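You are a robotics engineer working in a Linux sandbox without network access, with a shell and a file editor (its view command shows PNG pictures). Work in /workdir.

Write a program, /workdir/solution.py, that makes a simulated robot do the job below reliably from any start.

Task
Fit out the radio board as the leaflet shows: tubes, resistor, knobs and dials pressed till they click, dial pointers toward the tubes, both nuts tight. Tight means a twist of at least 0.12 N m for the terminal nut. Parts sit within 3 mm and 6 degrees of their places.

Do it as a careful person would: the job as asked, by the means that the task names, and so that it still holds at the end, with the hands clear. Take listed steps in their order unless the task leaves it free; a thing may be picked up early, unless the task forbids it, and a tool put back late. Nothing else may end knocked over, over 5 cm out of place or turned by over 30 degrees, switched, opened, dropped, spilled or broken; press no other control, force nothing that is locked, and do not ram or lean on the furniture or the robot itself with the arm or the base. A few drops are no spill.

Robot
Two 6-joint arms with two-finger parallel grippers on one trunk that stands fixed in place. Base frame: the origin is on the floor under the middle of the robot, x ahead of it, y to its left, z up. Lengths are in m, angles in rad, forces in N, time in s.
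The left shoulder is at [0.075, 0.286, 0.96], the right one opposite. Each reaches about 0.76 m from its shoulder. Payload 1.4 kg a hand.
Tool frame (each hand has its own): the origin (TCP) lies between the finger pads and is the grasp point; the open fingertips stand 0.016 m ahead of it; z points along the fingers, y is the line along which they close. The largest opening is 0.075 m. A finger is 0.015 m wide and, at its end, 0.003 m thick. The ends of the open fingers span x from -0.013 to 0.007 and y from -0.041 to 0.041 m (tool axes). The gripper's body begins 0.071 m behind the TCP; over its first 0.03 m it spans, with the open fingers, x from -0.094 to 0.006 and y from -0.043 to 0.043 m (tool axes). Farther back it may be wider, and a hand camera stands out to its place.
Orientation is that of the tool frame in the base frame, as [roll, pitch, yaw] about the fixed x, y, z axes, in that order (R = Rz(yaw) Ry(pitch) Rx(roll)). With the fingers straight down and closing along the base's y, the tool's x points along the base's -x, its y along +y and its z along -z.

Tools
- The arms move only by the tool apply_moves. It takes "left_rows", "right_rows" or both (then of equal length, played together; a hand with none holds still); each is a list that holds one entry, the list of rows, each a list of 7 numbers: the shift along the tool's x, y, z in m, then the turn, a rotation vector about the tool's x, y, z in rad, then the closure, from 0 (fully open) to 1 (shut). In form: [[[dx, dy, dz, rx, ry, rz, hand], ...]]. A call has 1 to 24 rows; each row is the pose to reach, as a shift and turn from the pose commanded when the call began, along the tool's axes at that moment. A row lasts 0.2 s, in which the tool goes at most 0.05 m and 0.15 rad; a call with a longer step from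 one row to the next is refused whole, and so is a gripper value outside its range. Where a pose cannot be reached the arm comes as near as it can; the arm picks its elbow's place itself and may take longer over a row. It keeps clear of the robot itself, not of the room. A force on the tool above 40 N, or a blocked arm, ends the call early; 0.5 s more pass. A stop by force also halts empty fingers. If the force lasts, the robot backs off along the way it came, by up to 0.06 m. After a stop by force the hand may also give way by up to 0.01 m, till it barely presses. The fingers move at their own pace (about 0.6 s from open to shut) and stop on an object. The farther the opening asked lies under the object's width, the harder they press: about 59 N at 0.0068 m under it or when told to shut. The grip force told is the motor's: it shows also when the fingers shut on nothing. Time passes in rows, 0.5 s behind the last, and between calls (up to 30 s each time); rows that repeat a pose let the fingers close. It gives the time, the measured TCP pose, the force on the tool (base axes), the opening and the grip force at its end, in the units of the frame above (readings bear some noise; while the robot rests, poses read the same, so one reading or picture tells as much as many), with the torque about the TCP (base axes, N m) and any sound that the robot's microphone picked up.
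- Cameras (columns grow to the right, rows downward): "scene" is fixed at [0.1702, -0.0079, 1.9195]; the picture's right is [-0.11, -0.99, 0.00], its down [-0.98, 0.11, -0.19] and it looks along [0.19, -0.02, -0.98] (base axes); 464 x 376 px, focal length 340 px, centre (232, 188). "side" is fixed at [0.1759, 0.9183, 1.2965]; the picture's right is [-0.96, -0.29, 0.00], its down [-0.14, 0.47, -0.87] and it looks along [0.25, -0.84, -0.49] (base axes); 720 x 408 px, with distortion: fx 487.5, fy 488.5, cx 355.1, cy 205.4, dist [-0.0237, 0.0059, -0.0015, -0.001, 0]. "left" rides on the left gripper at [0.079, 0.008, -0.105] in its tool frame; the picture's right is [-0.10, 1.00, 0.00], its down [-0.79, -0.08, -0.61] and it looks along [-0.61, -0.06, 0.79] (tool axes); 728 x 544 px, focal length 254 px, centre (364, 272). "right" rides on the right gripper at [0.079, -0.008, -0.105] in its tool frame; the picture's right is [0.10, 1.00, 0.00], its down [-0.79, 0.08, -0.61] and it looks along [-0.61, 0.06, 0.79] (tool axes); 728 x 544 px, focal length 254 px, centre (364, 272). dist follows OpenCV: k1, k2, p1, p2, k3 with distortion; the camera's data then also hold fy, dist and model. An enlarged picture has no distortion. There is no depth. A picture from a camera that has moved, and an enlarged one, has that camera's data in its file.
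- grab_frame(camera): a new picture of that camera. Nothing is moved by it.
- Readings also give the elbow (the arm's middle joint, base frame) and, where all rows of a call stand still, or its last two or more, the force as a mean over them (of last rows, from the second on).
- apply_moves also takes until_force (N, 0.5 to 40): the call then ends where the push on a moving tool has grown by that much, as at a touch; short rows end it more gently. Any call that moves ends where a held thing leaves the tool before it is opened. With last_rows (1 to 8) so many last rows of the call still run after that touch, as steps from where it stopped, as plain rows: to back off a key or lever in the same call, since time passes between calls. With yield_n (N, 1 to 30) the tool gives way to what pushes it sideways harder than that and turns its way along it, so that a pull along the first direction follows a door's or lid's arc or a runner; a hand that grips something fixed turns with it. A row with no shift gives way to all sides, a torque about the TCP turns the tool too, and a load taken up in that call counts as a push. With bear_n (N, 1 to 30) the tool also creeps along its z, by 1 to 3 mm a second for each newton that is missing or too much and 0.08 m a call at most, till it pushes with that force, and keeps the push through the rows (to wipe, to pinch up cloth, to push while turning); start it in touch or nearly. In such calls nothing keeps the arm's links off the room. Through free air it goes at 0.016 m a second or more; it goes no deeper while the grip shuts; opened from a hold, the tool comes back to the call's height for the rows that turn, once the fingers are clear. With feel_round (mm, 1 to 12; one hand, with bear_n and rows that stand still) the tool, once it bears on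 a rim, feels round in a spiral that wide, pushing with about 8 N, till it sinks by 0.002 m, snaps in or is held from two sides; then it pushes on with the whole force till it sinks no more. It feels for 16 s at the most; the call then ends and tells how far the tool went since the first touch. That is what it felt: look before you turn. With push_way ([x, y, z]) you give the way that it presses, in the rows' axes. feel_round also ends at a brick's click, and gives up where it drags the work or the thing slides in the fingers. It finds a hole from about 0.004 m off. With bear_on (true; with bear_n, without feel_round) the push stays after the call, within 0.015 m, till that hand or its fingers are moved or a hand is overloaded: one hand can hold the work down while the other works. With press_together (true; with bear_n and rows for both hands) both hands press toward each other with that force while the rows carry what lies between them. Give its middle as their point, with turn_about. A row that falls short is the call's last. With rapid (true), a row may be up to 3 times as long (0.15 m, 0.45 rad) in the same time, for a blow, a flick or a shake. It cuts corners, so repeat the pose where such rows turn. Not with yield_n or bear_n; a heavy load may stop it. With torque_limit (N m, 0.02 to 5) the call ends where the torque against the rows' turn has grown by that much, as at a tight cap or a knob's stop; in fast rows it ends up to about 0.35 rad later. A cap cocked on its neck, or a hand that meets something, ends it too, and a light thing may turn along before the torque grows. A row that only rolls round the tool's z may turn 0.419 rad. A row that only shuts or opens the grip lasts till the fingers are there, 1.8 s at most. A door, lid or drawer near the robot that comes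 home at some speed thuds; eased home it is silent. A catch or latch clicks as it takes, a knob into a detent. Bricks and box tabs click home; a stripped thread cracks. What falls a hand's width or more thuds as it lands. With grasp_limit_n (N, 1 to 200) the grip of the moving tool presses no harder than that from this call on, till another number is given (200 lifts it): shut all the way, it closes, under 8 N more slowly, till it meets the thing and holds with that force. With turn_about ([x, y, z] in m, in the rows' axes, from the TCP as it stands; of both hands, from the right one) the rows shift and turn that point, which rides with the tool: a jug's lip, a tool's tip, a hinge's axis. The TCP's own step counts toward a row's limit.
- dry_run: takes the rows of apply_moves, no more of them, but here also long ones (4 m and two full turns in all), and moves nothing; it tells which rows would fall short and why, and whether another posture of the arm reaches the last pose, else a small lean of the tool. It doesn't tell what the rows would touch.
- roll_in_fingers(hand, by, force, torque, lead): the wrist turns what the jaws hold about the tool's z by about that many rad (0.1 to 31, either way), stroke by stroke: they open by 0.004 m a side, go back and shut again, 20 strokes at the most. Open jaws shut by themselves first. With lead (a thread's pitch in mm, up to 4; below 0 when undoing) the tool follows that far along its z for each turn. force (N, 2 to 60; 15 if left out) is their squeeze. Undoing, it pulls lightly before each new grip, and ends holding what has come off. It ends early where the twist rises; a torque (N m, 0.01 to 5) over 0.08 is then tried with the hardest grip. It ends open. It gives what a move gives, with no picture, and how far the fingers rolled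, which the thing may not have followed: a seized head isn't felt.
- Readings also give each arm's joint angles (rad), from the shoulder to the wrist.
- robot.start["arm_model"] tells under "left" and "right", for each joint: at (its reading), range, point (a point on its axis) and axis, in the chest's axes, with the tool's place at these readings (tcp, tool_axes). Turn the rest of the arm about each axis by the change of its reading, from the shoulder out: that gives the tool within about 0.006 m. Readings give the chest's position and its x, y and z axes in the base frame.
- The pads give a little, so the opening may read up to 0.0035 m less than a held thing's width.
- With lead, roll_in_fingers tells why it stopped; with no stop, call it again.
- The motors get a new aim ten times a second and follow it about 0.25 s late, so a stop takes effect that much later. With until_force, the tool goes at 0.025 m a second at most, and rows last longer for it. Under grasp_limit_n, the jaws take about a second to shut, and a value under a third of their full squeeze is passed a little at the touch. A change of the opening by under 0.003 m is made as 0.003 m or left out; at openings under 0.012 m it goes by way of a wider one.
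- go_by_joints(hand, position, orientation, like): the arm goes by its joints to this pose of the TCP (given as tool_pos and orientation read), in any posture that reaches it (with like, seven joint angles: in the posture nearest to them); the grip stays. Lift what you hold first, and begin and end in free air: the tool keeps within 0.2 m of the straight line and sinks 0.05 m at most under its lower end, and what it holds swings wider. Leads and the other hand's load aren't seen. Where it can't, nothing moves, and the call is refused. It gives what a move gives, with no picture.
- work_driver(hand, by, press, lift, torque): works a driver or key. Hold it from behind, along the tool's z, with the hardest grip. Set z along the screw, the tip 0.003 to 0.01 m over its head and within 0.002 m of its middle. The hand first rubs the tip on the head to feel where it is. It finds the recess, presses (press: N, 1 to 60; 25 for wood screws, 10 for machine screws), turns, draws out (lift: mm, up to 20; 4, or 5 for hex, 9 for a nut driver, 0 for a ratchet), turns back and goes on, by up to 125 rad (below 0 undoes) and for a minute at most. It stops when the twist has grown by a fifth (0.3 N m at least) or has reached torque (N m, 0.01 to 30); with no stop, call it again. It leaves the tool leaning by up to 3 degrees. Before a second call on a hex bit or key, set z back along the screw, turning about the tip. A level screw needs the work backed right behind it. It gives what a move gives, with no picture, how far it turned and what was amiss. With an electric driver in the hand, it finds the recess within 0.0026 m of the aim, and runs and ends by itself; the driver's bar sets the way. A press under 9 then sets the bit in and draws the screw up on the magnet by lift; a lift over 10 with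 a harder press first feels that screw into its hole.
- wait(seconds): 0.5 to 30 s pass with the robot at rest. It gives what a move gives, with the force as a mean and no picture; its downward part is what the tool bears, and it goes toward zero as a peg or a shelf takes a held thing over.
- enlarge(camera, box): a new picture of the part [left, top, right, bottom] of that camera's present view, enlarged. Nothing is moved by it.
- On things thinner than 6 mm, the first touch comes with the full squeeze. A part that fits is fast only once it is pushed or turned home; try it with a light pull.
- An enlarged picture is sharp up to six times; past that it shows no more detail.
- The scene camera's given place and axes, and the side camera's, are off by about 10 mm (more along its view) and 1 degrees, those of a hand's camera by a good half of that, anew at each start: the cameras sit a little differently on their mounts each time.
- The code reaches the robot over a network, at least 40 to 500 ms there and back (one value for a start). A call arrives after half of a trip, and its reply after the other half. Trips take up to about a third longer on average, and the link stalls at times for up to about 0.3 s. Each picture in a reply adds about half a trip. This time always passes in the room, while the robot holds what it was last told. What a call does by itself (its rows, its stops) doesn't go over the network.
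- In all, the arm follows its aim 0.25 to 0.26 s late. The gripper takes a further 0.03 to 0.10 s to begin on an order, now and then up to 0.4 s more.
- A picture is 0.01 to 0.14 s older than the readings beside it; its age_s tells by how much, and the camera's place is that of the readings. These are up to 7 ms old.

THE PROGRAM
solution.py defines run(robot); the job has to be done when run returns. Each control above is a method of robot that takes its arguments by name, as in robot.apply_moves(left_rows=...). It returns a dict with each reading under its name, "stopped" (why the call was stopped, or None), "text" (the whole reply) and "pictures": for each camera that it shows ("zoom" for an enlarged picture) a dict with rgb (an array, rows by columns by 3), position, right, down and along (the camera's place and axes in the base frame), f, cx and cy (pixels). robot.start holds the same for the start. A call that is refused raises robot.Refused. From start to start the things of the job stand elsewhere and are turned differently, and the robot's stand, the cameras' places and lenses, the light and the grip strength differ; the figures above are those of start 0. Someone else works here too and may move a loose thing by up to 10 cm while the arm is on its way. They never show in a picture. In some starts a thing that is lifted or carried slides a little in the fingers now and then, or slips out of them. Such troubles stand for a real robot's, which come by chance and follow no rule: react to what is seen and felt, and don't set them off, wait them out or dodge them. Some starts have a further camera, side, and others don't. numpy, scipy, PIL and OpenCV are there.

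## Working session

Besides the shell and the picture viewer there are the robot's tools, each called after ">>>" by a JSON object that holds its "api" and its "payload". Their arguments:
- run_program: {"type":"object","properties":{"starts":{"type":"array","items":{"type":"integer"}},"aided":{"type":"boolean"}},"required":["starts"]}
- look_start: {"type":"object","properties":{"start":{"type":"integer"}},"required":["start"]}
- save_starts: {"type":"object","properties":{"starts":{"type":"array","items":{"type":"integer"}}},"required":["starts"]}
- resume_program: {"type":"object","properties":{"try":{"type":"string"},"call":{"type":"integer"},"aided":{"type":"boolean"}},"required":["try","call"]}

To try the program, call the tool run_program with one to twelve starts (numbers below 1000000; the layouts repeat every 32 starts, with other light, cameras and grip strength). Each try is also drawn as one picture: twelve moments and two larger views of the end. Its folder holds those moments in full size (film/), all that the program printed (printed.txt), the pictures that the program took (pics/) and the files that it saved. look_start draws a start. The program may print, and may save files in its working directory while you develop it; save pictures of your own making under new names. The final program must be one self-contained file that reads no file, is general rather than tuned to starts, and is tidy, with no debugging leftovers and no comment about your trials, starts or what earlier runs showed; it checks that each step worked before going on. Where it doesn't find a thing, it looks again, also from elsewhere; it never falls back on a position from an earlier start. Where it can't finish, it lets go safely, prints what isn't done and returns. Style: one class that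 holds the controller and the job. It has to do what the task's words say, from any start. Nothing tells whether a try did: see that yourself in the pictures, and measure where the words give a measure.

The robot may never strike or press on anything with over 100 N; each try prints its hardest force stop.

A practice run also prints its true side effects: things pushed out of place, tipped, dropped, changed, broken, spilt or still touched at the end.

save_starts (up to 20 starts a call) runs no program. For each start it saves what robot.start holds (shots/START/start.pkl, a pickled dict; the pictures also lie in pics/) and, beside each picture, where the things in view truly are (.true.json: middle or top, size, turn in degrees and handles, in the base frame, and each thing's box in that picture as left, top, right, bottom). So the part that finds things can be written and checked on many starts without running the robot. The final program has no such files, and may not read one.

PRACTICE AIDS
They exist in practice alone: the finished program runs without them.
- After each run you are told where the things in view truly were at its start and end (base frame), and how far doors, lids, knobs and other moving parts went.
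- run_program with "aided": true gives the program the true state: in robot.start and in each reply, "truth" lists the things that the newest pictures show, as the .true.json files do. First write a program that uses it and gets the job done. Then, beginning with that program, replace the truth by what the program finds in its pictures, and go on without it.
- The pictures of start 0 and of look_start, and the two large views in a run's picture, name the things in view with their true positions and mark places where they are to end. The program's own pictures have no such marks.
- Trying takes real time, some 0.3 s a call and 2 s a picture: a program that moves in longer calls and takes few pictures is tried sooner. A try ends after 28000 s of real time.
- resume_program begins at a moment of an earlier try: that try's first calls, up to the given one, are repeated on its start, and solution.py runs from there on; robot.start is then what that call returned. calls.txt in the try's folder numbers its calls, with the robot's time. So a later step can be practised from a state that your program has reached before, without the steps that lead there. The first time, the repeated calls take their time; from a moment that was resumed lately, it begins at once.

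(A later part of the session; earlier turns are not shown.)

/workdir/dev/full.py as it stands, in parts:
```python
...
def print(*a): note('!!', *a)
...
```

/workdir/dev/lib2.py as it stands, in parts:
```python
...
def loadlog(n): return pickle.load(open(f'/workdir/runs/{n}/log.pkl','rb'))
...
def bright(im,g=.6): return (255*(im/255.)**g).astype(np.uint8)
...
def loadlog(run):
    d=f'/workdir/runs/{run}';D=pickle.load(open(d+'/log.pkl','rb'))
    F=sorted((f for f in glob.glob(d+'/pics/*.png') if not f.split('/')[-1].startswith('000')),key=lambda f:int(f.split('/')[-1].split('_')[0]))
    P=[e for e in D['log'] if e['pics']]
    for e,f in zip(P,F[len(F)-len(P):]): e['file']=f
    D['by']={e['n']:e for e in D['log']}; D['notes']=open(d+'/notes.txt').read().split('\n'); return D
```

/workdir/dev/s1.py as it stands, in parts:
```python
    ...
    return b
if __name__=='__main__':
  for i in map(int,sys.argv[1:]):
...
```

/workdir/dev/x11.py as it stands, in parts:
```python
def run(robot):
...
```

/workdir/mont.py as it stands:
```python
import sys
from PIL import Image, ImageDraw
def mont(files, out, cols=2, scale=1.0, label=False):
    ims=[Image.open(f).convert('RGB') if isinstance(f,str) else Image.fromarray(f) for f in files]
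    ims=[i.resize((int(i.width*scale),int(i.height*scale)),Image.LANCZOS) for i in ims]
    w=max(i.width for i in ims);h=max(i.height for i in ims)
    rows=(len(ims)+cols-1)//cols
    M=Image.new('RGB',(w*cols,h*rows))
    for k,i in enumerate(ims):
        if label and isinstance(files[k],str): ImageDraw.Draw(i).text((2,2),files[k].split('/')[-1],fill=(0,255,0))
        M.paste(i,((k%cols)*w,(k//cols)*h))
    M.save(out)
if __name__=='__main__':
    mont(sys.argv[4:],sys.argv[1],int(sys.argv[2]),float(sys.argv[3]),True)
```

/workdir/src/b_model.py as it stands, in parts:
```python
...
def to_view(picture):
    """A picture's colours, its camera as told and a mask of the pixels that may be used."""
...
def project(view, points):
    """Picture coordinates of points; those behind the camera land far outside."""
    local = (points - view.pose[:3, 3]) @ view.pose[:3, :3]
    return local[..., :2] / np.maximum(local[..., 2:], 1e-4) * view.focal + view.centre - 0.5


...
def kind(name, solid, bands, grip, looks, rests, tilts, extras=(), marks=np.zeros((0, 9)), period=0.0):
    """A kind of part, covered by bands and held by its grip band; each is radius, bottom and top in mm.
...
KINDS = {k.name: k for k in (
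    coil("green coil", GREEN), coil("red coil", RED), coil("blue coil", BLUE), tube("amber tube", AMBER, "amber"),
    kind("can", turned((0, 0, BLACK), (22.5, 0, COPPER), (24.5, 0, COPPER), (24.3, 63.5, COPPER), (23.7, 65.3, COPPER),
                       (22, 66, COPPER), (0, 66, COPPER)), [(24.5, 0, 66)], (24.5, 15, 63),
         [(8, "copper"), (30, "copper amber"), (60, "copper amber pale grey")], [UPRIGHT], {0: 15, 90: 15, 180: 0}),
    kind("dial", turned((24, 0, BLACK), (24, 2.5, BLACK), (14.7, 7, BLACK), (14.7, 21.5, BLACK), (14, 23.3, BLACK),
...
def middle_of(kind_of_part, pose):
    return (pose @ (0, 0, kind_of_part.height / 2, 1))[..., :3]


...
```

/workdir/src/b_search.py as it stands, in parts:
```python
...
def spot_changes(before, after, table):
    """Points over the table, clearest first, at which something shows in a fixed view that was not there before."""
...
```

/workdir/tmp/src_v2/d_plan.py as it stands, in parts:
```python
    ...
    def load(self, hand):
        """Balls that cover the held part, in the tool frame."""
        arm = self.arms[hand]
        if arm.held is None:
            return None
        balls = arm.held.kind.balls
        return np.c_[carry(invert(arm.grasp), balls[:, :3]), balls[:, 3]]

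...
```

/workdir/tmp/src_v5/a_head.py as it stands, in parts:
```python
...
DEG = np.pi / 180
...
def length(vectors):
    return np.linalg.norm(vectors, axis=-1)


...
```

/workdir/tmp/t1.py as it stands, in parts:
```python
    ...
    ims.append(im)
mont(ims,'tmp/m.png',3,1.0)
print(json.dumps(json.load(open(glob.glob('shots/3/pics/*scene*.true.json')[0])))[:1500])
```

>>> {"api": "run_program", "payload": {"starts": [32,33,34,35,36,37,40,42,43,45,46,48], "aided": true}}

```text
start 32: the program crashed; ended at 1041 s after 550 calls; force stops 0; side effects: none; picture: runs/028_start32/film.png
truly, at the start (base frame, m): radio board middle [0.435, -0.05, 0.762], turned -90.0 degrees; green coil middle [0.608, -0.25, 0.768], turned -116.0 degrees; red coil middle [0.596, -0.031, 0.768], turned 5.0 degrees; blue coil middle [0.399, -0.43, 0.768], turned -20.0 degrees; copper shield can middle [0.334, 0.409, 0.773], turned -88.0 degrees; copper shield can middle [0.39, 0.277, 0.773], turned -152.0 degrees; silvered amplifier tube middle [0.594, 0.052, 0.758], turned -160.0 degrees; silvered amplifier tube middle [0.3, 0.214, 0.758], turned -92.0 degrees; silvered amplifier tube middle [0.46, 0.475, 0.758], turned 54.0 degrees; amber detector tube middle [0.666, 0.358, 0.758], turned 30.0 degrees; silvered amplifier tube middle [0.262, 0.037, 0.758], turned -97.0 degrees; tuning dial middle [0.605, -0.143, 0.752], turned 125.0 degrees; tuning dial middle [0.413, -0.508, 0.752], turned 104.0 degrees; rheostat knob middle [0.67, -0.329, 0.75], turned -115.0 degrees; rheostat knob middle [0.29, -0.475, 0.75], turned -32.0 degrees; terminal nut middle [0.725, -0.327, 0.746], turned -146.0 degrees
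truly, at the end (base frame, m): radio board middle [0.435, -0.05, 0.762], turned -90.0 degrees; green coil middle [0.567, -0.165, 0.755], turned -150.0 degrees; red coil middle [0.567, -0.089, 0.755], turned 176.0 degrees; blue coil middle [0.434, -0.155, 0.794], turned 89.0 degrees; copper shield can middle [0.334, 0.409, 0.773], turned -88.0 degrees; copper shield can middle [0.434, 0.055, 0.797], turned 161.0 degrees; silvered amplifier tube middle [0.584, 0.035, 0.757], turned -14.0 degrees; silvered amplifier tube middle [0.292, 0.213, 0.758], turned -95.0 degrees; silvered amplifier tube middle [0.46, 0.475, 0.758], turned 54.0 degrees; amber detector tube middle [0.581, -0.043, 0.758], turned -89.0 degrees; silvered amplifier tube middle [0.262, 0.037, 0.758], turned -97.0 degrees; tuning dial middle [0.605, -0.143, 0.752], turned 125.0 degrees; tuning dial middle [0.426, -0.408, 0.752], turned 133.0 degrees; rheostat knob middle [0.67, -0.329, 0.75], turned -115.0 degrees; rheostat knob middle [0.281, -0.394, 0.75], turned 5.0 degrees; terminal nut middle [0.725, -0.327, 0.746], turned -146.0 degrees
Traceback (most recent call last):
  File "solution.py", line 2220, in run
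    builtins.print('troubles', sum('!!' in n for n in NOTES), 'bugs', sum('BUG' in n for n in NOTES))
    ^^^^^^^^
NameError: name 'builtins' is not defined. Did you forget to import 'builtins'?

start 33: the program crashed; ended at 1254 s after 675 calls; force stops 0; side effects: none; picture: runs/028_start33/film.png
truly, at the start (base frame, m): radio board middle [0.471, -0.017, 0.762], turned -92.0 degrees; green coil middle [0.361, -0.454, 0.768], turned 40.0 degrees; red coil middle [0.705, -0.339, 0.768], turned 6.0 degrees; blue coil middle [0.635, -0.103, 0.768], turned 61.0 degrees; copper shield can middle [0.635, 0.192, 0.773], turned -120.0 degrees; copper shield can middle [0.421, 0.459, 0.773], turned -93.0 degrees; silvered amplifier tube middle [0.706, 0.35, 0.758], turned 54.0 degrees; silvered amplifier tube middle [0.335, 0.266, 0.758], turned -67.0 degrees; silvered amplifier tube middle [0.641, 0.071, 0.758], turned 143.0 degrees; amber detector tube middle [0.347, 0.345, 0.758], turned -97.0 degrees; silvered amplifier tube middle [0.447, 0.311, 0.758], turned 55.0 degrees; tuning dial middle [0.513, -0.303, 0.752], turned 118.0 degrees; tuning dial middle [0.728, -0.474, 0.752], turned -134.0 degrees; rheostat knob middle [0.436, -0.486, 0.75], turned 159.0 degrees; rheostat knob middle [0.312, -0.182, 0.75], turned -121.0 degrees; terminal nut middle [0.33, -0.121, 0.746], turned -18.0 degrees
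truly, at the end (base frame, m): 
dial: the way leads out of reach
dial: it is out of reach
dial: it is out of reach
dial: it is out of reach
dial: it is out of reach
Traceback (most recent call last):
  File "solution.py", line 2220, in run
    builtins.print('troubles', sum('!!' in n for n in NOTES), 'bugs', sum('BUG' in n for n in NOTES))
    ^^^^^^^^
NameError: name 'builtins' is not defined. Did you forget to import 'builtins'?

start 34: the program crashed; ended at 1093 s after 587 calls; force stops 0; side effects: none; picture: runs/028_start34/film.png
truly, at the start (base frame, m): radio board middle [0.454, -0.053, 0.762], turned -90.0 degrees; green coil middle [0.449, -0.392, 0.768], turned 10.0 degrees; red coil middle [0.396, -0.435, 0.768], turned -164.0 degrees; blue coil middle [0.638, -0.544, 0.768], turned 153.0 degrees; copper shield can middle [0.629, 0.014, 0.773], turned 81.0 degrees; copper shield can middle [0.449, 0.266, 0.773], turned -104.0 degrees; silvered amplifier tube middle [0.73, 0.23, 0.758], turned 102.0 degrees; silvered amplifier tube middle [0.718, 0.427, 0.758], turned 146.0 degrees; silvered amplifier tube middle [0.357, 0.405, 0.758], turned 11.0 degrees; amber detector tube middle [0.484, 0.45, 0.758], turned -26.0 degrees; silvered amplifier tube middle [0.361, 0.252, 0.758], turned -113.0 degrees; tuning dial middle [0.611, -0.188, 0.752], turned 129.0 degrees; tuning dial middle [0.295, -0.158, 0.752], turned 76.0 degrees; rheostat knob middle [0.677, -0.206, 0.75], turned 160.0 degrees; rheostat knob middle [0.661, -0.279, 0.75], turned 158.0 degrees; terminal nut middle [0.666, -0.386, 0.746], turned -45.0 degrees
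truly, at the end (base frame, m): radio board middle [0.454, -0.053, 0.762], turned -90.0 degrees; green coil middle [0.478, -0.208, 0.779], turned 40.0 degrees; red coil middle [0.396, -0.435, 0.768], turned -164.0 degrees; blue coil middle [0.455, -0.157, 0.794], turned -90.0 degrees; copper shield can middle [0.453, 0.052, 0.797], turned 102.0 degrees; copper shield can middle [0.449, 0.266, 0.773], turned -104.0 degrees; silvered amplifier tube middle [0.764, 0.231, 0.757], turned -44.0 degrees; silvered amplifier tube middle [0.718, 0.427, 0.758], turned 146.0 degrees; silvered amplifier tube middle [0.357, 0.405, 0.758], turned 11.0 degrees; amber detector tube middle [0.465, 0.431, 0.757], turned -94.0 degrees; silvered amplifier tube middle [0.361, 0.252, 0.758], turned -113.0 degrees; tuning dial middle [0.612, -0.188, 0.752], turned 129.0 degrees; tuning dial middle [0.297, -0.162, 0.752], turned 4.0 degrees; rheostat knob middle [0.677, -0.206, 0.75], turned 160.0 degrees; rheostat knob middle [0.477, -0.401, 0.75], turned -97.0 degrees; terminal nut middle [0.603, -0.02, 0.746], turned -5.0 degrees
knob: it is no longer where it was
knob: it does not go into its place
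Traceback (most recent call last):
  File "solution.py", line 2220, in run
    builtins.print('troubles', sum('!!' in n for n in NOTES), 'bugs', sum('BUG' in n for n in NOTES))
    ^^^^^^^^
NameError: name 'builtins' is not defined. Did you forget to import 'builtins'?

start 35: the program crashed; ended at 1063 s after 522 calls; force stops 0; side effects: none; picture: runs/028_start35/film.png
truly, at the start (base frame, m): radio board middle [0.387, 0.015, 0.762], turned -90.0 degrees; green coil middle [0.283, -0.442, 0.768], turned -1.0 degrees; red coil middle [0.499, -0.469, 0.768], turned -99.0 degrees; blue coil middle [0.344, -0.462, 0.768], turned -145.0 degrees; copper shield can middle [0.31, 0.321, 0.773], turned -17.0 degrees; copper shield can middle [0.238, 0.18, 0.773], turned 72.0 degrees; silvered amplifier tube middle [0.589, 0.403, 0.758], turned 22.0 degrees; silvered amplifier tube middle [0.463, 0.328, 0.79], turned -87.0 degrees; silvered amplifier tube middle [0.31, 0.465, 0.758], turned -48.0 degrees; amber detector tube middle [0.566, 0.159, 0.758], turned -54.0 degrees; silvered amplifier tube middle [0.202, 0.306, 0.757], turned -125.0 degrees; tuning dial middle [0.622, -0.29, 0.752], turned 54.0 degrees; tuning dial middle [0.398, -0.322, 0.752], turned -33.0 degrees; rheostat knob middle [0.431, -0.444, 0.75], turned 159.0 degrees; rheostat knob middle [0.634, -0.4, 0.75], turned -26.0 degrees; terminal nut middle [0.318, -0.296, 0.746], turned -52.0 degrees
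truly, at the end (base frame, m): radio board middle [0.387, 0.015, 0.762], turned -90.0 degrees; green coil middle [0.388, 0.12, 0.794], turned 90.0 degrees; red coil middle [0.34, 0.045, 0.779], turned 167.0 degrees; blue coil middle [0.344, -0.462, 0.768], turned -145.0 degrees; copper shield can middle [0.287, 0.296, 0.764], turned 101.0 degrees; copper shield can middle [0.236, 0.178, 0.773], turned 73.0 degrees; silvered amplifier tube middle [0.589, 0.403, 0.758], turned 22.0 degrees; silvered amplifier tube middle [0.463, 0.328, 0.79], turned -87.0 degrees; silvered amplifier tube middle [0.31, 0.465, 0.758], turned -48.0 degrees; amber detector tube middle [0.539, 0.124, 0.758], turned 26.0 degrees; silvered amplifier tube middle [0.202, 0.306, 0.757], turned -125.0 degrees; tuning dial middle [0.473, -0.151, 0.788], turned 142.0 degrees; tuning dial middle [0.398, -0.322, 0.752], turned -33.0 degrees; rheostat knob middle [0.42, -0.084, 0.774], turned -91.0 degrees; rheostat knob middle [0.634, -0.4, 0.75], turned -26.0 degrees; terminal nut middle [0.318, -0.296, 0.746], turned -52.0 degrees
silvered tube: it is not to be found
Traceback (most recent call last):
  File "solution.py", line 2220, in run
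    builtins.print('troubles', sum('!!' in n for n in NOTES), 'bugs', sum('BUG' in n for n in NOTES))
    ^^^^^^^^
NameError: name 'builtins' is not defined. Did you forget to import 'builtins'?

start 36: the program crashed; ended at 1082 s after 552 calls; force stops 0; side effects: none; picture: runs/028_start36/film.png
truly, at the start (base frame, m): radio board middle [0.46, 0.048, 0.762], turned -80.0 degrees; green coil middle [0.49, -0.43, 0.768], turned 65.0 degrees; red coil middle [0.526, -0.203, 0.755], turned -86.0 degrees; blue coil middle [0.731, -0.296, 0.768], turned 170.0 degrees; copper shield can middle [0.429, 0.388, 0.773], turned 102.0 degrees; copper shield can middle [0.356, 0.333, 0.773], turned 6.0 degrees; silvered amplifier tube middle [0.477, 0.534, 0.758], turned -70.0 degrees; silvered amplifier tube middle [0.667, 0.289, 0.757], turned 68.0 degrees; silvered amplifier tube middle [0.647, 0.113, 0.758], turned 55.0 degrees; amber detector tube middle [0.69, 0.392, 0.758], turned -158.0 degrees; silvered amplifier tube middle [0.616, 0.577, 0.758], turned 19.0 degrees; tuning dial middle [0.471, -0.248, 0.752], turned -9.0 degrees; tuning dial middle [0.387, -0.433, 0.752], turned 43.0 degrees; rheostat knob middle [0.678, -0.068, 0.75], turned 5.0 degrees; rheostat knob middle [0.516, -0.343, 0.75], turned 58.0 degrees; terminal nut middle [0.791, -0.281, 0.746], turned 101.0 degrees
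truly, at the end (base frame, m): radio board middle [0.46, 0.048, 0.762], turned -80.0 degrees; green coil middle [0.465, -0.012, 0.779], turned -74.0 degrees; red coil middle [0.526, -0.203, 0.755], turned -86.0 degrees; blue coil middle [0.436, -0.063, 0.779], turned -20.0 degrees; copper shield can middle [0.429, 0.388, 0.773], turned 102.0 degrees; copper shield can middle [0.358, -0.181, 0.773], turned -34.0 degrees; silvered amplifier tube middle [0.477, 0.534, 0.758], turned -70.0 degrees; silvered amplifier tube middle [0.666, 0.285, 0.757], turned 77.0 degrees; silvered amplifier tube middle [0.647, 0.113, 0.758], turned 55.0 degrees; amber detector tube middle [0.655, 0.352, 0.758], turned -2.0 degrees; silvered amplifier tube middle [0.616, 0.577, 0.758], turned 19.0 degrees; tuning dial middle [0.471, -0.248, 0.752], turned -9.0 degrees; tuning dial middle [0.378, -0.36, 0.752], turned 73.0 degrees; rheostat knob middle [0.603, -0.132, 0.75], turned 17.0 degrees; rheostat knob middle [0.463, -0.382, 0.75], turned 55.0 degrees; terminal nut middle [0.791, -0.281, 0.746], turned 101.0 degrees
can: it does not go into its place
Traceback (most recent call last):
  File "solution.py", line 2220, in run
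    builtins.print('troubles', sum('!!' in n for n in NOTES), 'bugs', sum('BUG' in n for n in NOTES))
    ^^^^^^^^
NameError: name 'builtins' is not defined. Did you forget to import 'builtins'?

start 37: the program crashed; ended at 893 s after 534 calls; force stops 1, the hardest at 40 N; side effects: none; picture: runs/028_start37/film.png
truly, at the start (base frame, m): radio board middle [0.317, -0.054, 0.762], turned 97.0 degrees; green coil middle [0.387, -0.325, 0.768], turned 157.0 degrees; red coil middle [0.525, -0.147, 0.768], turned -118.0 degrees; blue coil middle [0.643, -0.279, 0.768], turned -104.0 degrees; copper shield can middle [0.249, 0.2, 0.773], turned 85.0 degrees; copper shield can middle [0.222, 0.408, 0.773], turned 107.0 degrees; silvered amplifier tube middle [0.431, 0.497, 0.758], turned 87.0 degrees; silvered amplifier tube middle [0.339, 0.382, 0.758], turned -94.0 degrees; silvered amplifier tube middle [0.651, 0.338, 0.758], turned 76.0 degrees; amber detector tube middle [0.564, 0.057, 0.758], turned 179.0 degrees; silvered amplifier tube middle [0.349, 0.264, 0.758], turned 50.0 degrees; tuning dial middle [0.313, -0.454, 0.752], turned 41.0 degrees; tuning dial middle [0.7, -0.353, 0.752], turned -177.0 degrees; rheostat knob middle [0.602, -0.216, 0.75], turned -71.0 degrees; rheostat knob middle [0.386, -0.493, 0.75], turned 146.0 degrees; terminal nut middle [0.325, -0.383, 0.746], turned 86.0 degrees
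truly, at the end (base frame, m): radio board middle [0.317, -0.054, 0.762], turned 97.0 degrees; green coil middle [0.387, -0.325, 0.768], turned 157.0 degrees; red coil middle [0.317, -0.054, 0.794], turned -82.0 degrees; blue coil middle [0.643, -0.279, 0.768], turned -104.0 degrees; copper shield can middle [0.39, 0.023, 0.788], turned 65.0 degrees; copper shield can middle [0.222, 0.408, 0.773], turned 107.0 degrees; silvered amplifier tube middle [0.431, 0.497, 0.758], turned 87.0 degrees; silvered amplifier tube middle [0.339, 0.382, 0.758], turned -94.0 degrees; silvered amplifier tube middle [0.651, 0.338, 0.758], turned 76.0 degrees; amber detector tube middle [0.564, 0.057, 0.758], turned 179.0 degrees; silvered amplifier tube middle [0.349, 0.264, 0.758], turned 50.0 degrees; tuning dial middle [0.313, -0.454, 0.752], turned 41.0 degrees; tuning dial middle [0.7, -0.353, 0.752], turned -177.0 degrees; rheostat knob middle [0.602, -0.216, 0.75], turned -71.0 degrees; rheostat knob middle [0.507, -0.23, 0.753], turned 151.0 degrees; terminal nut middle [0.296, -0.362, 0.747], turned -54.0 degrees
dial: the fingers did not close on it properly
dial: the hand does not get in line with it
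dial: the hand does not get in line with it
dial: the hand does not get in line with it
dial: the hand does not get in line with it
amber tube: the way leads out of reach
amber tube: the way leads out of reach
amber tube: the way leads out of reach
amber tube: the way leads out of reach
silvered tube: it is no longer where it was
silvered tube: it found no way there; nothing moved
silvered tube: it found no way there; nothing moved
silvered tube: it found no way there; nothing moved
silvered tube: it found no way there; nothing moved
Drawing back: it found no way there; nothing moved
Drawing back: it found no way there; nothing moved
Drawing back: it found no way there; nothing moved
Traceback (most recent call last):
  File "solution.py", line 2220, in run
    builtins.print('troubles', sum('!!' in n for n in NOTES), 'bugs', sum('BUG' in n for n in NOTES))
    ^^^^^^^^
NameError: name 'builtins' is not defined. Did you forget to import 'builtins'?

start 40: the program crashed; ended at 1014 s after 470 calls; force stops 0; side effects: radio knob1 on the floor; picture: runs/028_start40/film.png
truly, at the start (base frame, m): radio board middle [0.485, 0.05, 0.762], turned -90.0 degrees; green coil middle [0.702, -0.219, 0.768], turned 13.0 degrees; red coil middle [0.669, 0.06, 0.768], turned -15.0 degrees; blue coil middle [0.711, -0.302, 0.768], turned 11.0 degrees; copper shield can middle [0.423, 0.292, 0.773], turned -119.0 degrees; copper shield can middle [0.419, 0.469, 0.773], turned 91.0 degrees; silvered amplifier tube middle [0.527, 0.576, 0.758], turned 20.0 degrees; silvered amplifier tube middle [0.632, 0.552, 0.758], turned -129.0 degrees; silvered amplifier tube middle [0.656, 0.227, 0.758], turned 32.0 degrees; amber detector tube middle [0.311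, 0.205, 0.758], turned -105.0 degrees; silvered amplifier tube middle [0.732, 0.421, 0.758], turned -46.0 degrees; tuning dial middle [0.643, -0.075, 0.752], turned -81.0 degrees; tuning dial middle [0.453, -0.355, 0.752], turned -56.0 degrees; rheostat knob middle [0.43, -0.175, 0.75], turned -117.0 degrees; rheostat knob middle [0.342, -0.424, 0.75], turned 145.0 degrees; terminal nut middle [0.339, -0.327, 0.746], turned 88.0 degrees
truly, at the end (base frame, m): radio board middle [0.485, 0.05, 0.762], turned -90.0 degrees; green coil middle [0.485, 0.155, 0.794], turned 87.0 degrees; red coil middle [0.669, 0.06, 0.768], turned -15.0 degrees; blue coil middle [0.711, -0.302, 0.768], turned 11.0 degrees; copper shield can middle [0.221, 0.029, 0.07], turned -162.0 degrees; copper shield can middle [0.419, 0.469, 0.773], turned 91.0 degrees; silvered amplifier tube middle [0.527, 0.576, 0.758], turned 20.0 degrees; silvered amplifier tube middle [0.632, 0.552, 0.758], turned -129.0 degrees; silvered amplifier tube middle [0.656, 0.227, 0.758], turned 32.0 degrees; amber detector tube middle [0.311, 0.205, 0.758], turned -105.0 degrees; silvered amplifier tube middle [0.732, 0.421, 0.758], turned -46.0 degrees; tuning dial middle [0.656, 0.004, 0.752], turned -73.0 degrees; tuning dial middle [0.453, -0.355, 0.752], turned -56.0 degrees; rheostat knob middle [0.43, -0.175, 0.75], turned -117.0 degrees; rheostat knob middle [0.072, -0.192, 0.01], turned -95.0 degrees; terminal nut middle [0.339, -0.327, 0.746], turned 88.0 degrees
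Traceback (most recent call last):
  File "solution.py", line 2220, in run
    builtins.print('troubles', sum('!!' in n for n in NOTES), 'bugs', sum('BUG' in n for n in NOTES))
    ^^^^^^^^
NameError: name 'builtins' is not defined. Did you forget to import 'builtins'?

start 42: the program crashed; ended at 1062 s after 560 calls; force stops 0; side effects: none; picture: runs/028_start42/film.png
truly, at the start (base frame, m): radio board middle [0.481, -0.045, 0.762], turned -94.0 degrees; green coil middle [0.36, -0.526, 0.768], turned -155.0 degrees; red coil middle [0.409, -0.278, 0.768], turned 93.0 degrees; blue coil middle [0.534, -0.399, 0.768], turned -70.0 degrees; copper shield can middle [0.674, 0.019, 0.773], turned 21.0 degrees; copper shield can middle [0.357, 0.412, 0.773], turned -15.0 degrees; silvered amplifier tube middle [0.493, 0.471, 0.758], turned 30.0 degrees; silvered amplifier tube middle [0.409, 0.22, 0.758], turned -22.0 degrees; silvered amplifier tube middle [0.34, 0.22, 0.758], turned -89.0 degrees; amber detector tube middle [0.757, 0.378, 0.758], turned 138.0 degrees; silvered amplifier tube middle [0.714, 0.246, 0.758], turned -33.0 degrees; tuning dial middle [0.362, -0.429, 0.752], turned 153.0 degrees; tuning dial middle [0.445, -0.503, 0.752], turned -137.0 degrees; rheostat knob middle [0.63, -0.188, 0.75], turned 172.0 degrees; rheostat knob middle [0.323, -0.086, 0.75], turned 38.0 degrees; terminal nut middle [0.673, -0.293, 0.746], turned -96.0 degrees
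truly, at the end (base frame, m): radio board middle [0.481, -0.045, 0.762], turned -94.0 degrees; green coil middle [0.554, -0.36, 0.755], turned -177.0 degrees; red coil middle [0.409, -0.278, 0.768], turned 93.0 degrees; blue coil middle [0.474, -0.15, 0.794], turned -95.0 degrees; copper shield can middle [0.674, 0.019, 0.773], turned 21.0 degrees; copper shield can middle [0.472, -0.149, 0.797], turned -155.0 degrees; silvered amplifier tube middle [0.493, 0.471, 0.758], turned 30.0 degrees; silvered amplifier tube middle [0.409, 0.22, 0.758], turned -22.0 degrees; silvered amplifier tube middle [0.34, 0.22, 0.758], turned -89.0 degrees; amber detector tube middle [0.568, 0.424, 0.757], turned 121.0 degrees; silvered amplifier tube middle [0.633, 0.162, 0.758], turned 133.0 degrees; tuning dial middle [0.362, -0.429, 0.752], turned 153.0 degrees; tuning dial middle [0.505, -0.349, 0.752], turned -113.0 degrees; rheostat knob middle [0.545, -0.05, 0.782], turned -91.0 degrees; rheostat knob middle [0.323, -0.086, 0.75], turned 38.0 degrees; terminal nut middle [0.59, -0.114, 0.746], turned 32.0 degrees
nut: the way leads out of reach
nut: it is no longer where it was
nut: it is no longer where it was
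nut: it is no longer where it was
nut: it is no longer where it was
knob: the fingers did not close on it properly
knob: the fingers did not close on it properly
knob: the fingers did not close on it properly
knob: it is no longer where it was
Traceback (most recent call last):
  File "solution.py", line 2220, in run
    builtins.print('troubles', sum('!!' in n for n in NOTES), 'bugs', sum('BUG' in n for n in NOTES))
    ^^^^^^^^
NameError: name 'builtins' is not defined. Did you forget to import 'builtins'?

start 43: the program crashed; ended at 1085 s after 592 calls; force stops 1, the hardest at 40 N; side effects: none; picture: runs/028_start43/film.png
truly, at the start (base frame, m): radio board middle [0.376, -0.024, 0.762], turned 91.0 degrees; green coil middle [0.437, -0.522, 0.768], turned 148.0 degrees; red coil middle [0.525, -0.256, 0.755], turned 2.0 degrees; blue coil middle [0.607, -0.49, 0.768], turned 59.0 degrees; copper shield can middle [0.418, 0.464, 0.773], turned 145.0 degrees; copper shield can middle [0.342, 0.242, 0.773], turned 53.0 degrees; silvered amplifier tube middle [0.539, 0.055, 0.758], turned -140.0 degrees; silvered amplifier tube middle [0.371, 0.392, 0.758], turned -62.0 degrees; silvered amplifier tube middle [0.234, 0.404, 0.758], turned 177.0 degrees; amber detector tube middle [0.664, 0.31, 0.758], turned 145.0 degrees; silvered amplifier tube middle [0.553, 0.188, 0.758], turned 24.0 degrees; tuning dial middle [0.548, -0.162, 0.752], turned 135.0 degrees; tuning dial middle [0.706, -0.365, 0.752], turned 17.0 degrees; rheostat knob middle [0.394, -0.275, 0.75], turned -153.0 degrees; rheostat knob middle [0.385, -0.422, 0.75], turned 177.0 degrees; terminal nut middle [0.428, -0.37, 0.746], turned 162.0 degrees
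truly, at the end (base frame, m): radio board middle [0.376, -0.024, 0.762], turned 91.0 degrees; green coil middle [0.406, -0.197, 0.779], turned 9.0 degrees; red coil middle [0.525, -0.256, 0.755], turned 2.0 degrees; blue coil middle [0.373, 0.081, 0.794], turned 90.0 degrees; copper shield can middle [0.374, 0.082, 0.797], turned 73.0 degrees; copper shield can middle [0.342, 0.242, 0.773], turned 53.0 degrees; silvered amplifier tube middle [0.539, 0.055, 0.758], turned -140.0 degrees; silvered amplifier tube middle [0.37, 0.399, 0.758], turned 75.0 degrees; silvered amplifier tube middle [0.234, 0.404, 0.758], turned 177.0 degrees; amber detector tube middle [0.664, 0.31, 0.758], turned 145.0 degrees; silvered amplifier tube middle [0.553, 0.188, 0.758], turned 24.0 degrees; tuning dial middle [0.565, -0.144, 0.752], turned 118.0 degrees; tuning dial middle [0.706, -0.365, 0.752], turned 17.0 degrees; rheostat knob middle [0.448, -0.135, 0.778], turned -109.0 degrees; rheostat knob middle [0.385, -0.422, 0.75], turned 177.0 degrees; terminal nut middle [0.428, -0.37, 0.746], turned 162.0 degrees
dial: stopped in row 10 (right hand): the force on the tool passed its limit at 40 N (the readings are from after the stop); the commanded pose is now the measured one
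resistor: no grasp reaches it
resistor: no grasp reaches it
Traceback (most recent call last):
  File "solution.py", line 2220, in run
    builtins.print('troubles', sum('!!' in n for n in NOTES), 'bugs', sum('BUG' in n for n in NOTES))
    ^^^^^^^^
NameError: name 'builtins' is not defined. Did you forget to import 'builtins'?

start 45: the program crashed; ended at 956 s after 503 calls; force stops 0; side effects: none; picture: runs/028_start45/film.png
truly, at the start (base frame, m): radio board middle [0.534, 0.033, 0.762], turned -89.0 degrees; green coil middle [0.487, -0.344, 0.768], turned -67.0 degrees; red coil middle [0.601, -0.411, 0.768], turned -176.0 degrees; blue coil middle [0.521, -0.2, 0.768], turned -21.0 degrees; copper shield can middle [0.393, 0.322, 0.773], turned 1.0 degrees; copper shield can middle [0.473, 0.398, 0.773], turned 70.0 degrees; silvered amplifier tube middle [0.607, 0.547, 0.758], turned -90.0 degrees; silvered amplifier tube middle [0.477, 0.518, 0.758], turned 12.0 degrees; silvered amplifier tube middle [0.699, 0.15, 0.758], turned 75.0 degrees; amber detector tube middle [0.493, 0.27, 0.758], turned 105.0 degrees; silvered amplifier tube middle [0.781, 0.39, 0.758], turned 55.0 degrees; tuning dial middle [0.366, 0.011, 0.752], turned 135.0 degrees; tuning dial middle [0.391, -0.353, 0.752], turned 58.0 degrees; rheostat knob middle [0.527, -0.289, 0.75], turned 105.0 degrees; rheostat knob middle [0.476, -0.399, 0.75], turned 104.0 degrees; terminal nut middle [0.426, -0.454, 0.746], turned -42.0 degrees
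truly, at the end (base frame, m): radio board middle [0.534, 0.033, 0.762], turned -89.0 degrees; green coil middle [0.532, 0.138, 0.794], turned -86.0 degrees; red coil middle [0.601, -0.411, 0.768], turned -176.0 degrees; blue coil middle [0.521, -0.2, 0.768], turned -21.0 degrees; copper shield can middle [0.393, 0.322, 0.773], turned 1.0 degrees; copper shield can middle [0.473, 0.398, 0.773], turned 70.0 degrees; silvered amplifier tube middle [0.607, 0.547, 0.758], turned -90.0 degrees; silvered amplifier tube middle [0.477, 0.518, 0.758], turned 12.0 degrees; silvered amplifier tube middle [0.699, 0.15, 0.758], turned 75.0 degrees; amber detector tube middle [0.493, 0.27, 0.758], turned 105.0 degrees; silvered amplifier tube middle [0.781, 0.39, 0.758], turned 55.0 degrees; tuning dial middle [0.366, 0.011, 0.752], turned 135.0 degrees; tuning dial middle [0.391, -0.353, 0.752], turned 58.0 degrees; rheostat knob middle [0.527, -0.289, 0.75], turned 105.0 degrees; rheostat knob middle [0.476, -0.399, 0.75], turned 104.0 degrees; terminal nut middle [0.426, -0.454, 0.746], turned -42.0 degrees
dial: it is not to be found
dial: it is not to be found
dial: it is not to be found
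Traceback (most recent call last):
  File "solution.py", line 2220, in run
    builtins.print('troubles', sum('!!' in n for n in NOTES), 'bugs', sum('BUG' in n for n in NOTES))
    ^^^^^^^^
NameError: name 'builtins' is not defined. Did you forget to import 'builtins'?

start 46: the program crashed; ended at 986 s after 482 calls; force stops 0; side effects: none; picture: runs/028_start46/film.png
truly, at the start (base frame, m): radio board middle [0.528, 0.069, 0.762], turned -88.0 degrees; green coil middle [0.737, -0.276, 0.768], turned -32.0 degrees; red coil middle [0.415, -0.217, 0.768], turned 148.0 degrees; blue coil middle [0.35, -0.402, 0.768], turned 159.0 degrees; copper shield can middle [0.357, 0.252, 0.773], turned -169.0 degrees; copper shield can middle [0.793, 0.438, 0.773], turned 179.0 degrees; silvered amplifier tube middle [0.62, 0.581, 0.758], turned -161.0 degrees; silvered amplifier tube middle [0.404, 0.541, 0.758], turned 10.0 degrees; silvered amplifier tube middle [0.733, 0.323, 0.758], turned -168.0 degrees; amber detector tube middle [0.397, 0.368, 0.758], turned 16.0 degrees; silvered amplifier tube middle [0.31, 0.338, 0.758], turned -91.0 degrees; tuning dial middle [0.734, -0.366, 0.752], turned -99.0 degrees; tuning dial middle [0.337, -0.075, 0.752], turned 126.0 degrees; rheostat knob middle [0.309, 0.045, 0.75], turned -105.0 degrees; rheostat knob middle [0.621, -0.418, 0.75], turned 75.0 degrees; terminal nut middle [0.48, -0.221, 0.746], turned 103.0 degrees
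truly, at the end (base frame, m): radio board middle [0.528, 0.069, 0.762], turned -88.0 degrees; green coil middle [0.526, 0.173, 0.794], turned -88.0 degrees; red coil middle [0.492, -0.288, 0.755], turned 80.0 degrees; blue coil middle [0.35, -0.402, 0.768], turned 159.0 degrees; copper shield can middle [0.53, -0.036, 0.797], turned 167.0 degrees; copper shield can middle [0.793, 0.438, 0.773], turned 179.0 degrees; silvered amplifier tube middle [0.62, 0.581, 0.758], turned -161.0 degrees; silvered amplifier tube middle [0.404, 0.541, 0.758], turned 10.0 degrees; silvered amplifier tube middle [0.384, 0.298, 0.758], turned 94.0 degrees; amber detector tube middle [0.396, 0.368, 0.758], turned 16.0 degrees; silvered amplifier tube middle [0.31, 0.338, 0.758], turned -91.0 degrees; tuning dial middle [0.734, -0.366, 0.752], turned -99.0 degrees; tuning dial middle [0.397, -0.003, 0.752], turned -136.0 degrees; rheostat knob middle [0.344, 0.038, 0.75], turned -84.0 degrees; rheostat knob middle [0.621, -0.418, 0.75], turned 75.0 degrees; terminal nut middle [0.602, 0.037, 0.77], turned 131.0 degrees
Traceback (most recent call last):
  File "solution.py", line 2220, in run
    builtins.print('troubles', sum('!!' in n for n in NOTES), 'bugs', sum('BUG' in n for n in NOTES))
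    ^^^^^^^^
NameError: name 'builtins' is not defined. Did you forget to import 'builtins'?

start 48: the program crashed; ended at 1034 s after 506 calls; force stops 0; side effects: none; picture: runs/028_start48/film.png
truly, at the start (base frame, m): radio board middle [0.311, 0.008, 0.762], turned -92.0 degrees; green coil middle [0.438, -0.429, 0.768], turned 159.0 degrees; red coil middle [0.511, -0.018, 0.768], turned 98.0 degrees; blue coil middle [0.35, -0.23, 0.768], turned -153.0 degrees; copper shield can middle [0.584, 0.454, 0.773], turned 16.0 degrees; copper shield can middle [0.333, 0.341, 0.773], turned 22.0 degrees; silvered amplifier tube middle [0.523, 0.094, 0.758], turned -120.0 degrees; silvered amplifier tube middle [0.534, 0.199, 0.758], turned 77.0 degrees; silvered amplifier tube middle [0.329, 0.5, 0.758], turned 155.0 degrees; amber detector tube middle [0.612, 0.271, 0.758], turned -33.0 degrees; silvered amplifier tube middle [0.242, 0.286, 0.758], turned -176.0 degrees; tuning dial middle [0.311, -0.322, 0.752], turned -94.0 degrees; tuning dial middle [0.417, -0.329, 0.752], turned -149.0 degrees; rheostat knob middle [0.372, -0.496, 0.75], turned 150.0 degrees; rheostat knob middle [0.454, -0.15, 0.75], turned -70.0 degrees; terminal nut middle [0.274, -0.433, 0.746], turned -121.0 degrees
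truly, at the end (base frame, m): radio board middle [0.311, 0.008, 0.762], turned -92.0 degrees; green coil middle [0.315, 0.113, 0.794], turned -92.0 degrees; red coil middle [0.61, -0.081, 0.755], turned 156.0 degrees; blue coil middle [0.326, -0.267, 0.755], turned 167.0 degrees; copper shield can middle [0.584, 0.454, 0.773], turned 16.0 degrees; copper shield can middle [0.315, 0.114, 0.797], turned 160.0 degrees; silvered amplifier tube middle [0.587, 0.13, 0.758], turned -159.0 degrees; silvered amplifier tube middle [0.505, 0.123, 0.757], turned -160.0 degrees; silvered amplifier tube middle [0.329, 0.5, 0.758], turned 155.0 degrees; amber detector tube middle [0.55, 0.024, 0.757], turned -84.0 degrees; silvered amplifier tube middle [0.242, 0.286, 0.758], turned -176.0 degrees; tuning dial middle [0.276, -0.207, 0.752], turned -82.0 degrees; tuning dial middle [0.418, -0.33, 0.752], turned -150.0 degrees; rheostat knob middle [0.392, -0.286, 0.753], turned -143.0 degrees; rheostat knob middle [0.454, -0.15, 0.75], turned -70.0 degrees; terminal nut middle [0.274, -0.433, 0.746], turned -121.0 degrees
knob: the fingers did not close on it properly
knob: the fingers did not close on it properly
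knob: the fingers did not close on it properly
knob: the fingers did not close on it properly
Traceback (most recent call last):
  File "solution.py", line 2220, in run
    builtins.print('troubles', sum('!!' in n for n in NOTES), 'bugs', sum('BUG' in n for n in NOTES))
    ^^^^^^^^
NameError: name 'builtins' is not defined. Did you forget to import 'builtins'?
```

```bash
cd /workdir; sed -i '1i import builtins\ndef print(*a): note("!!", *a)' dev/x11.py; cat > dev/d1.py <<'E'
exec(open('/workdir/dev/lib2.py').read())
for d in sorted(glob.glob(f'runs/{sys.argv[1]}_start*')):
    L=open(d+'/notes.txt').read().split('\n'); print(d[-7:],[l.split('] ')[-1] for l in L if ' pins ' in l], 'probes',sum(' probe' in l for l in L[:[k for k,l in enumerate(L) if ' == ' in l][1]]), [l[:52] for l in L if ' scene ' in l])
    for r in pickle.load(open(d+'/drops.pkl','rb')):
        if r['what']=='identify' and '-v' in sys.argv:
            K=KINDS[r['kind']]; sh=[l for l in L if l.startswith(f"{r['views'][-1]} identify")][0].split('] ')[1].split()[0] if r['views'] else '-'
            t=min(r['truth'],key=lambda t:length((np.array(t[0])-r['point'])[:2]),default=None); near=t and length((np.array(t[0])-r['point'])[:2])<.06
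            s='   %s %s share %s'%(r['views'][-1:],r['kind'],sh)
            if r['pose'] is not None: s+=' tilt %.0f z %.0f'%(np.arccos(r['pose'][2,2].clip(-1,1))/DEG,middle_of(K,r['pose'])[2]*1e3)
            if near: s+=' | true tilt %s z %.0f seed off %.0f'%(t[1],t[0][2]*1e3,length((np.array(t[0])-r['point'])[:2])*1e3)+(' err %.0f'%(length(np.array(t[0])-middle_of(K,r['pose']))*1e3) if r['pose'] is not None else '')
            ok=near and r['pose'] is not None and abs(np.arccos(r['pose'][2,2].clip(-1,1))/DEG-t[1])<10 and length(np.array(t[0])-middle_of(K,r['pose']))<.006
            if not ok and (near or r['pose'] is not None): print(s)
            else: print('ok' if ok else '-',r['kind'][:3],sh,end='; ')
    print()
E
python dev/d1.py 028 -v
```

```text
start32 ['0.77 18.18 3.00'] probes 1 ['39 scene (0.78 [-23.8 18.2 -0.1 0.5 0.7 -0.3])']
   [133] can share 0.68 tilt 90 z 765 | true tilt 90 z 764 seed off 35 err 6
   [161] nut share 0.75 tilt 178 z 771
ok dia 0.93; - kno -;    [219] knob share 0.53 tilt 42 z 760
   [249] amber tube share 0.49 | true tilt 86 z 758 seed off 28
- amb 0.48; - amb 0.16;    [272] amber tube share 0.50 tilt 58 z 822
- amb 0.34;    [328] amber tube share 0.52 tilt 93 z 751
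   [359] resistor share 0.72 tilt 90 z 744
ok gre 0.80;    [417] silvered tube share 0.48 | true tilt 87 z 757 seed off 37
   [425] silvered tube share 0.43 | true tilt 87 z 757 seed off 51
   [433] silvered tube share 0.45 | true tilt 87 z 757 seed off 43
- sil 0.45;    [456] silvered tube share 0.72 tilt 86 z 758 | true tilt 87 z 757 seed off 6 err 7
   [519] nut share 0.58 tilt 2 z 752

start33 ['0.74 26.10 -0.01'] probes 2 ['39 scene (0.70 [-22.6 10.0 2.4 0.8 1.1 -0.2])']
   [142] dial share 0.75 tilt 1 z 757 | true tilt 0 z 752 seed off 15 err 8
   [170] dial share 0.86 tilt 180 z 756 | true tilt 180 z 752 seed off 5 err 8
   [199] can share 0.73 tilt 73 z 774 | true tilt 74 z 773 seed off 6 err 6
   [227] nut share 0.73 tilt 0 z 747
ok kno 0.68;    [288] silvered tube share 0.51 tilt 86 z 759 | true tilt 87 z 758 seed off 42 err 26
   [319] resistor share 0.72 tilt 90 z 745
   [346] amber tube share 0.83 tilt 84 z 774 | true tilt 84 z 773 seed off 3 err 7
   [381] red coil share 0.81 tilt 90 z 758 | true tilt 90 z 755 seed off 3 err 6
- can 0.37;    [545] can share 0.49 | true tilt 75 z 772 seed off 55
   [551] can share 0.42 | true tilt 75 z 772 seed off 56
   [557] can share 0.47 | true tilt 75 z 772 seed off 7
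   [571] can share 0.49 | true tilt 75 z 772 seed off 26
- can 0.31;    [646] can share 0.55 tilt 74 z 766 | true tilt 75 z 772 seed off 23 err 15

start34 ['0.83 13.27 3.00'] probes 1 ['38 scene (0.77 [-3.2 -18.1 -11.9 -0.5 0.1 1.2])']
   [130] can share 0.71 tilt 90 z 764 | true tilt 90 z 764 seed off 11 err 6
   [158] nut share 0.85 tilt 0 z 746 | true tilt 0 z 746 seed off 16 err 7
ok kno 0.71; ok dia 0.93; ok gre 0.78;    [302] silvered tube share 0.51 tilt 132 z 762 | true tilt 87 z 757 seed off 54 err 39
   [332] amber tube share 0.50 tilt 122 z 771 | true tilt 87 z 757 seed off 33 err 24
   [361] resistor share 0.85 tilt 90 z 744
ok kno 0.93;    [475] knob share 0.88 tilt 180 z 749 | true tilt 180 z 750 seed off 13 err 7
   [502] knob share 0.70 tilt 90 z 752 | true tilt 90 z 753 seed off 13 err 7

start35 ['0.77 19.94 -0.00'] probes 1 ['42 scene (0.70 [13.9 -0.7 -21.0 -0.6 -0.6 0.0])']
ok dia 0.83;    [163] nut share 0.75 tilt 0 z 748
- can 0.38; - can 0.33;    [202] can share 0.46 | true tilt 90 z 764 seed off 49
- can 0.47;    [222] can share 0.79 tilt 90 z 765 | true tilt 90 z 764 seed off 25 err 6
   [252] knob share 0.73 tilt 11 z 774 | true tilt 0 z 774 seed off 2 err 5
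ok red 0.84;    [318] resistor share 0.75 tilt 90 z 745
- amb 0.40;    [351] amber tube share 0.34 | true tilt 87 z 758 seed off 60
- amb 0.30; - amb 0.40;    [383] amber tube share 0.72 tilt 86 z 759 | true tilt 87 z 758 seed off 7 err 8
- sil 0.46;    [405] silvered tube share 0.48 | true tilt 0 z 790 seed off 23
   [449] silvered tube share 0.48 | true tilt 0 z 790 seed off 10
- sil 0.41; - sil 0.43; 
start36 ['0.84 22.07 33.00'] probes 2 ['41 scene (0.73 [4.7 -21.2 1.6 -1.6 0.0 -0.9])']
   [154] nut share 0.55 tilt 19 z 756
- kno 0.15; - kno 0.37; ok kno 0.67; - kno 0.30; - kno 0.06;    [273] knob share 0.40 | true tilt 0 z 750 seed off 39
   [281] knob share 0.60 tilt 45 z 800 | true tilt 0 z 750 seed off 53 err 83
ok dia 0.87; ok can 0.81;    [370] amber tube share 0.59 tilt 123 z 770 | true tilt 87 z 758 seed off 9 err 15
ok gre 0.82; - res 0.31; - res 0.47;    [447] resistor share 0.81 tilt 90 z 745

start37 ['0.87 22.64 15.00'] probes 2 ['43 scene (0.67 [-11.1 -4.0 -12.5 -0.3 0.6 -0.4])']
ok kno 0.69;    [173] can share 0.55 tilt 158 z 804 | true tilt 90 z 788 seed off 42 err 50
- can 0.40; - can 0.26;    [199] can share 0.55 tilt 82 z 793 | true tilt 90 z 788 seed off 42 err 19
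- nut 0.22; - nut 0.10;    [245] nut share 0.27 | true tilt 180 z 747 seed off 57
ok nut 0.90;    [290] dial share 0.30 | true tilt 0 z 752 seed off 52
   [296] dial share 0.00 | true tilt 0 z 752 seed off 22
- dia 0.19; ok dia 0.83; - dia 0.35; - dia 0.11; - dia 0.00; ok dia 0.73;    [444] silvered tube share 0.38 | true tilt 86 z 758 seed off 56
   [450] silvered tube share 0.30 | true tilt 86 z 758 seed off 42
- sil 0.14;    [462] silvered tube share 0.00 | true tilt 86 z 758 seed off 4
   [474] silvered tube share 0.53 tilt 74 z 806
- sil 0.00; - sil 0.19; - sil 0.00; - sil 0.00; Traceback (most recent call last):
  File "/workdir/dev/d1.py", line 6, in <module>
    K=KINDS[r['kind']]; sh=[l for l in L if l.startswith(f"{r['views'][-1]} identify")][0].split('] ')[1].split()[0] if r['views'] else '-'
                           ~~~~~~~~~~~~~~~~~~~~~~~~~~~~~~~~~~~~~~~~~~~~~~~~~~~~~~~~~~~~^^^
IndexError: list index out of range
```

```bash
cd /workdir; cat > dev/d2.py <<'E'
exec(open('/workdir/dev/lib2.py').read())
NM={'silvered tube':'silvered','amber tube':'amber'}
def scene_cases(run='028'):
    for d in sorted(glob.glob(f'/workdir/runs/{run}_start*')):
        name=d.split('/')[-1]; D=loadlog(name); R=[r for r in pickle.load(open(d+'/drops.pkl','rb')) if r['what']=='scene']
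        table=pickle.loads(open(sorted(glob.glob(d+'/ck_*'))[0],'rb').read())['table']
        def view(r):
            e=D['by'][r['n']]; p=dict(e['pics']['scene'],rgb=np.array(Image.open(e['file']).convert('RGB'))); v=to_view(p); v.told=v.pose; v.pose=r['pose']; v.rgb=p['rgb']
            v.clear=np.unpackbits(r['clear'])[:v.clear.size].reshape(v.clear.shape)*np.uint8(255); v.n=r['n']; return v
        for l in D['notes']:
            if ' DROP ' in l:
                n=int(l.split()[0]); kind=l.split('DROP ')[1].split(' [')[0]; a=[r for r in R if r['n']<n][-1]; b=[r for r in R if r['n']>n][:1]
                if not b: continue
                T=lambda r:[np.array(t['centre']) for t in (r['truth']['things'] if isinstance(r['truth'],dict) else r['truth']) if NM.get(kind,kind) in t['name']]
                new=[c for c in T(b[0]) if all(length(c-o)>.002 for o in T(a))]; old=[c for c in T(a) if all(length(c-o)>.002 for o in T(b[0]))]
                yield SimpleNamespace(run=name,n=n,kind=kind,before=view(a),after=view(b[0]),table=table,new=new[0] if new else None,old=old[0] if old else None,drop=np.array(l.split('[')[1].split(']')[0].split(),float)*1e-3,D=D)
if __name__=='__main__':
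    ims=[]
    for c in scene_cases():
        P=spot_changes(c.before,c.after,c.table)
        e=[int(length((p-c.new)[:2])*1e3) for p in P] if c.new is not None else None
        if e is not None and (not e or min(e[:3])>20) and len(ims)<24:
            u=project(c.after,c.new).round().astype(int); pair=[]
            for v in (c.before,c.after):
                im=bright(v.rgb,.7); im[v.clear==0]=im[v.clear==0]//2+np.uint8([0,0,100]); im=cv2.resize(im,None,fx=2,fy=2,interpolation=cv2.INTER_CUBIC)
                for p in P: cv2.drawMarker(im,tuple((project(v,p)*2).round().astype(int).tolist()),(0,255,0),cv2.MARKER_CROSS,8)
                im=np.pad(im,((200,200),(200,200),(0,0)))[200+2*u[1]-70:200+2*u[1]+70,200+2*u[0]-80:200+2*u[0]+80].copy(); pair.append(im)
            im=np.hstack(pair); cv2.putText(im,f'{c.run[-2:]}:{c.n} {c.kind[:4]} {e}',(2,12),0,.42,(255,255,0),1); ims.append(im)
    mont(ims,'tmp/m.png',4,1.0)
E
python dev/d2.py
```

```text
(no output)
```

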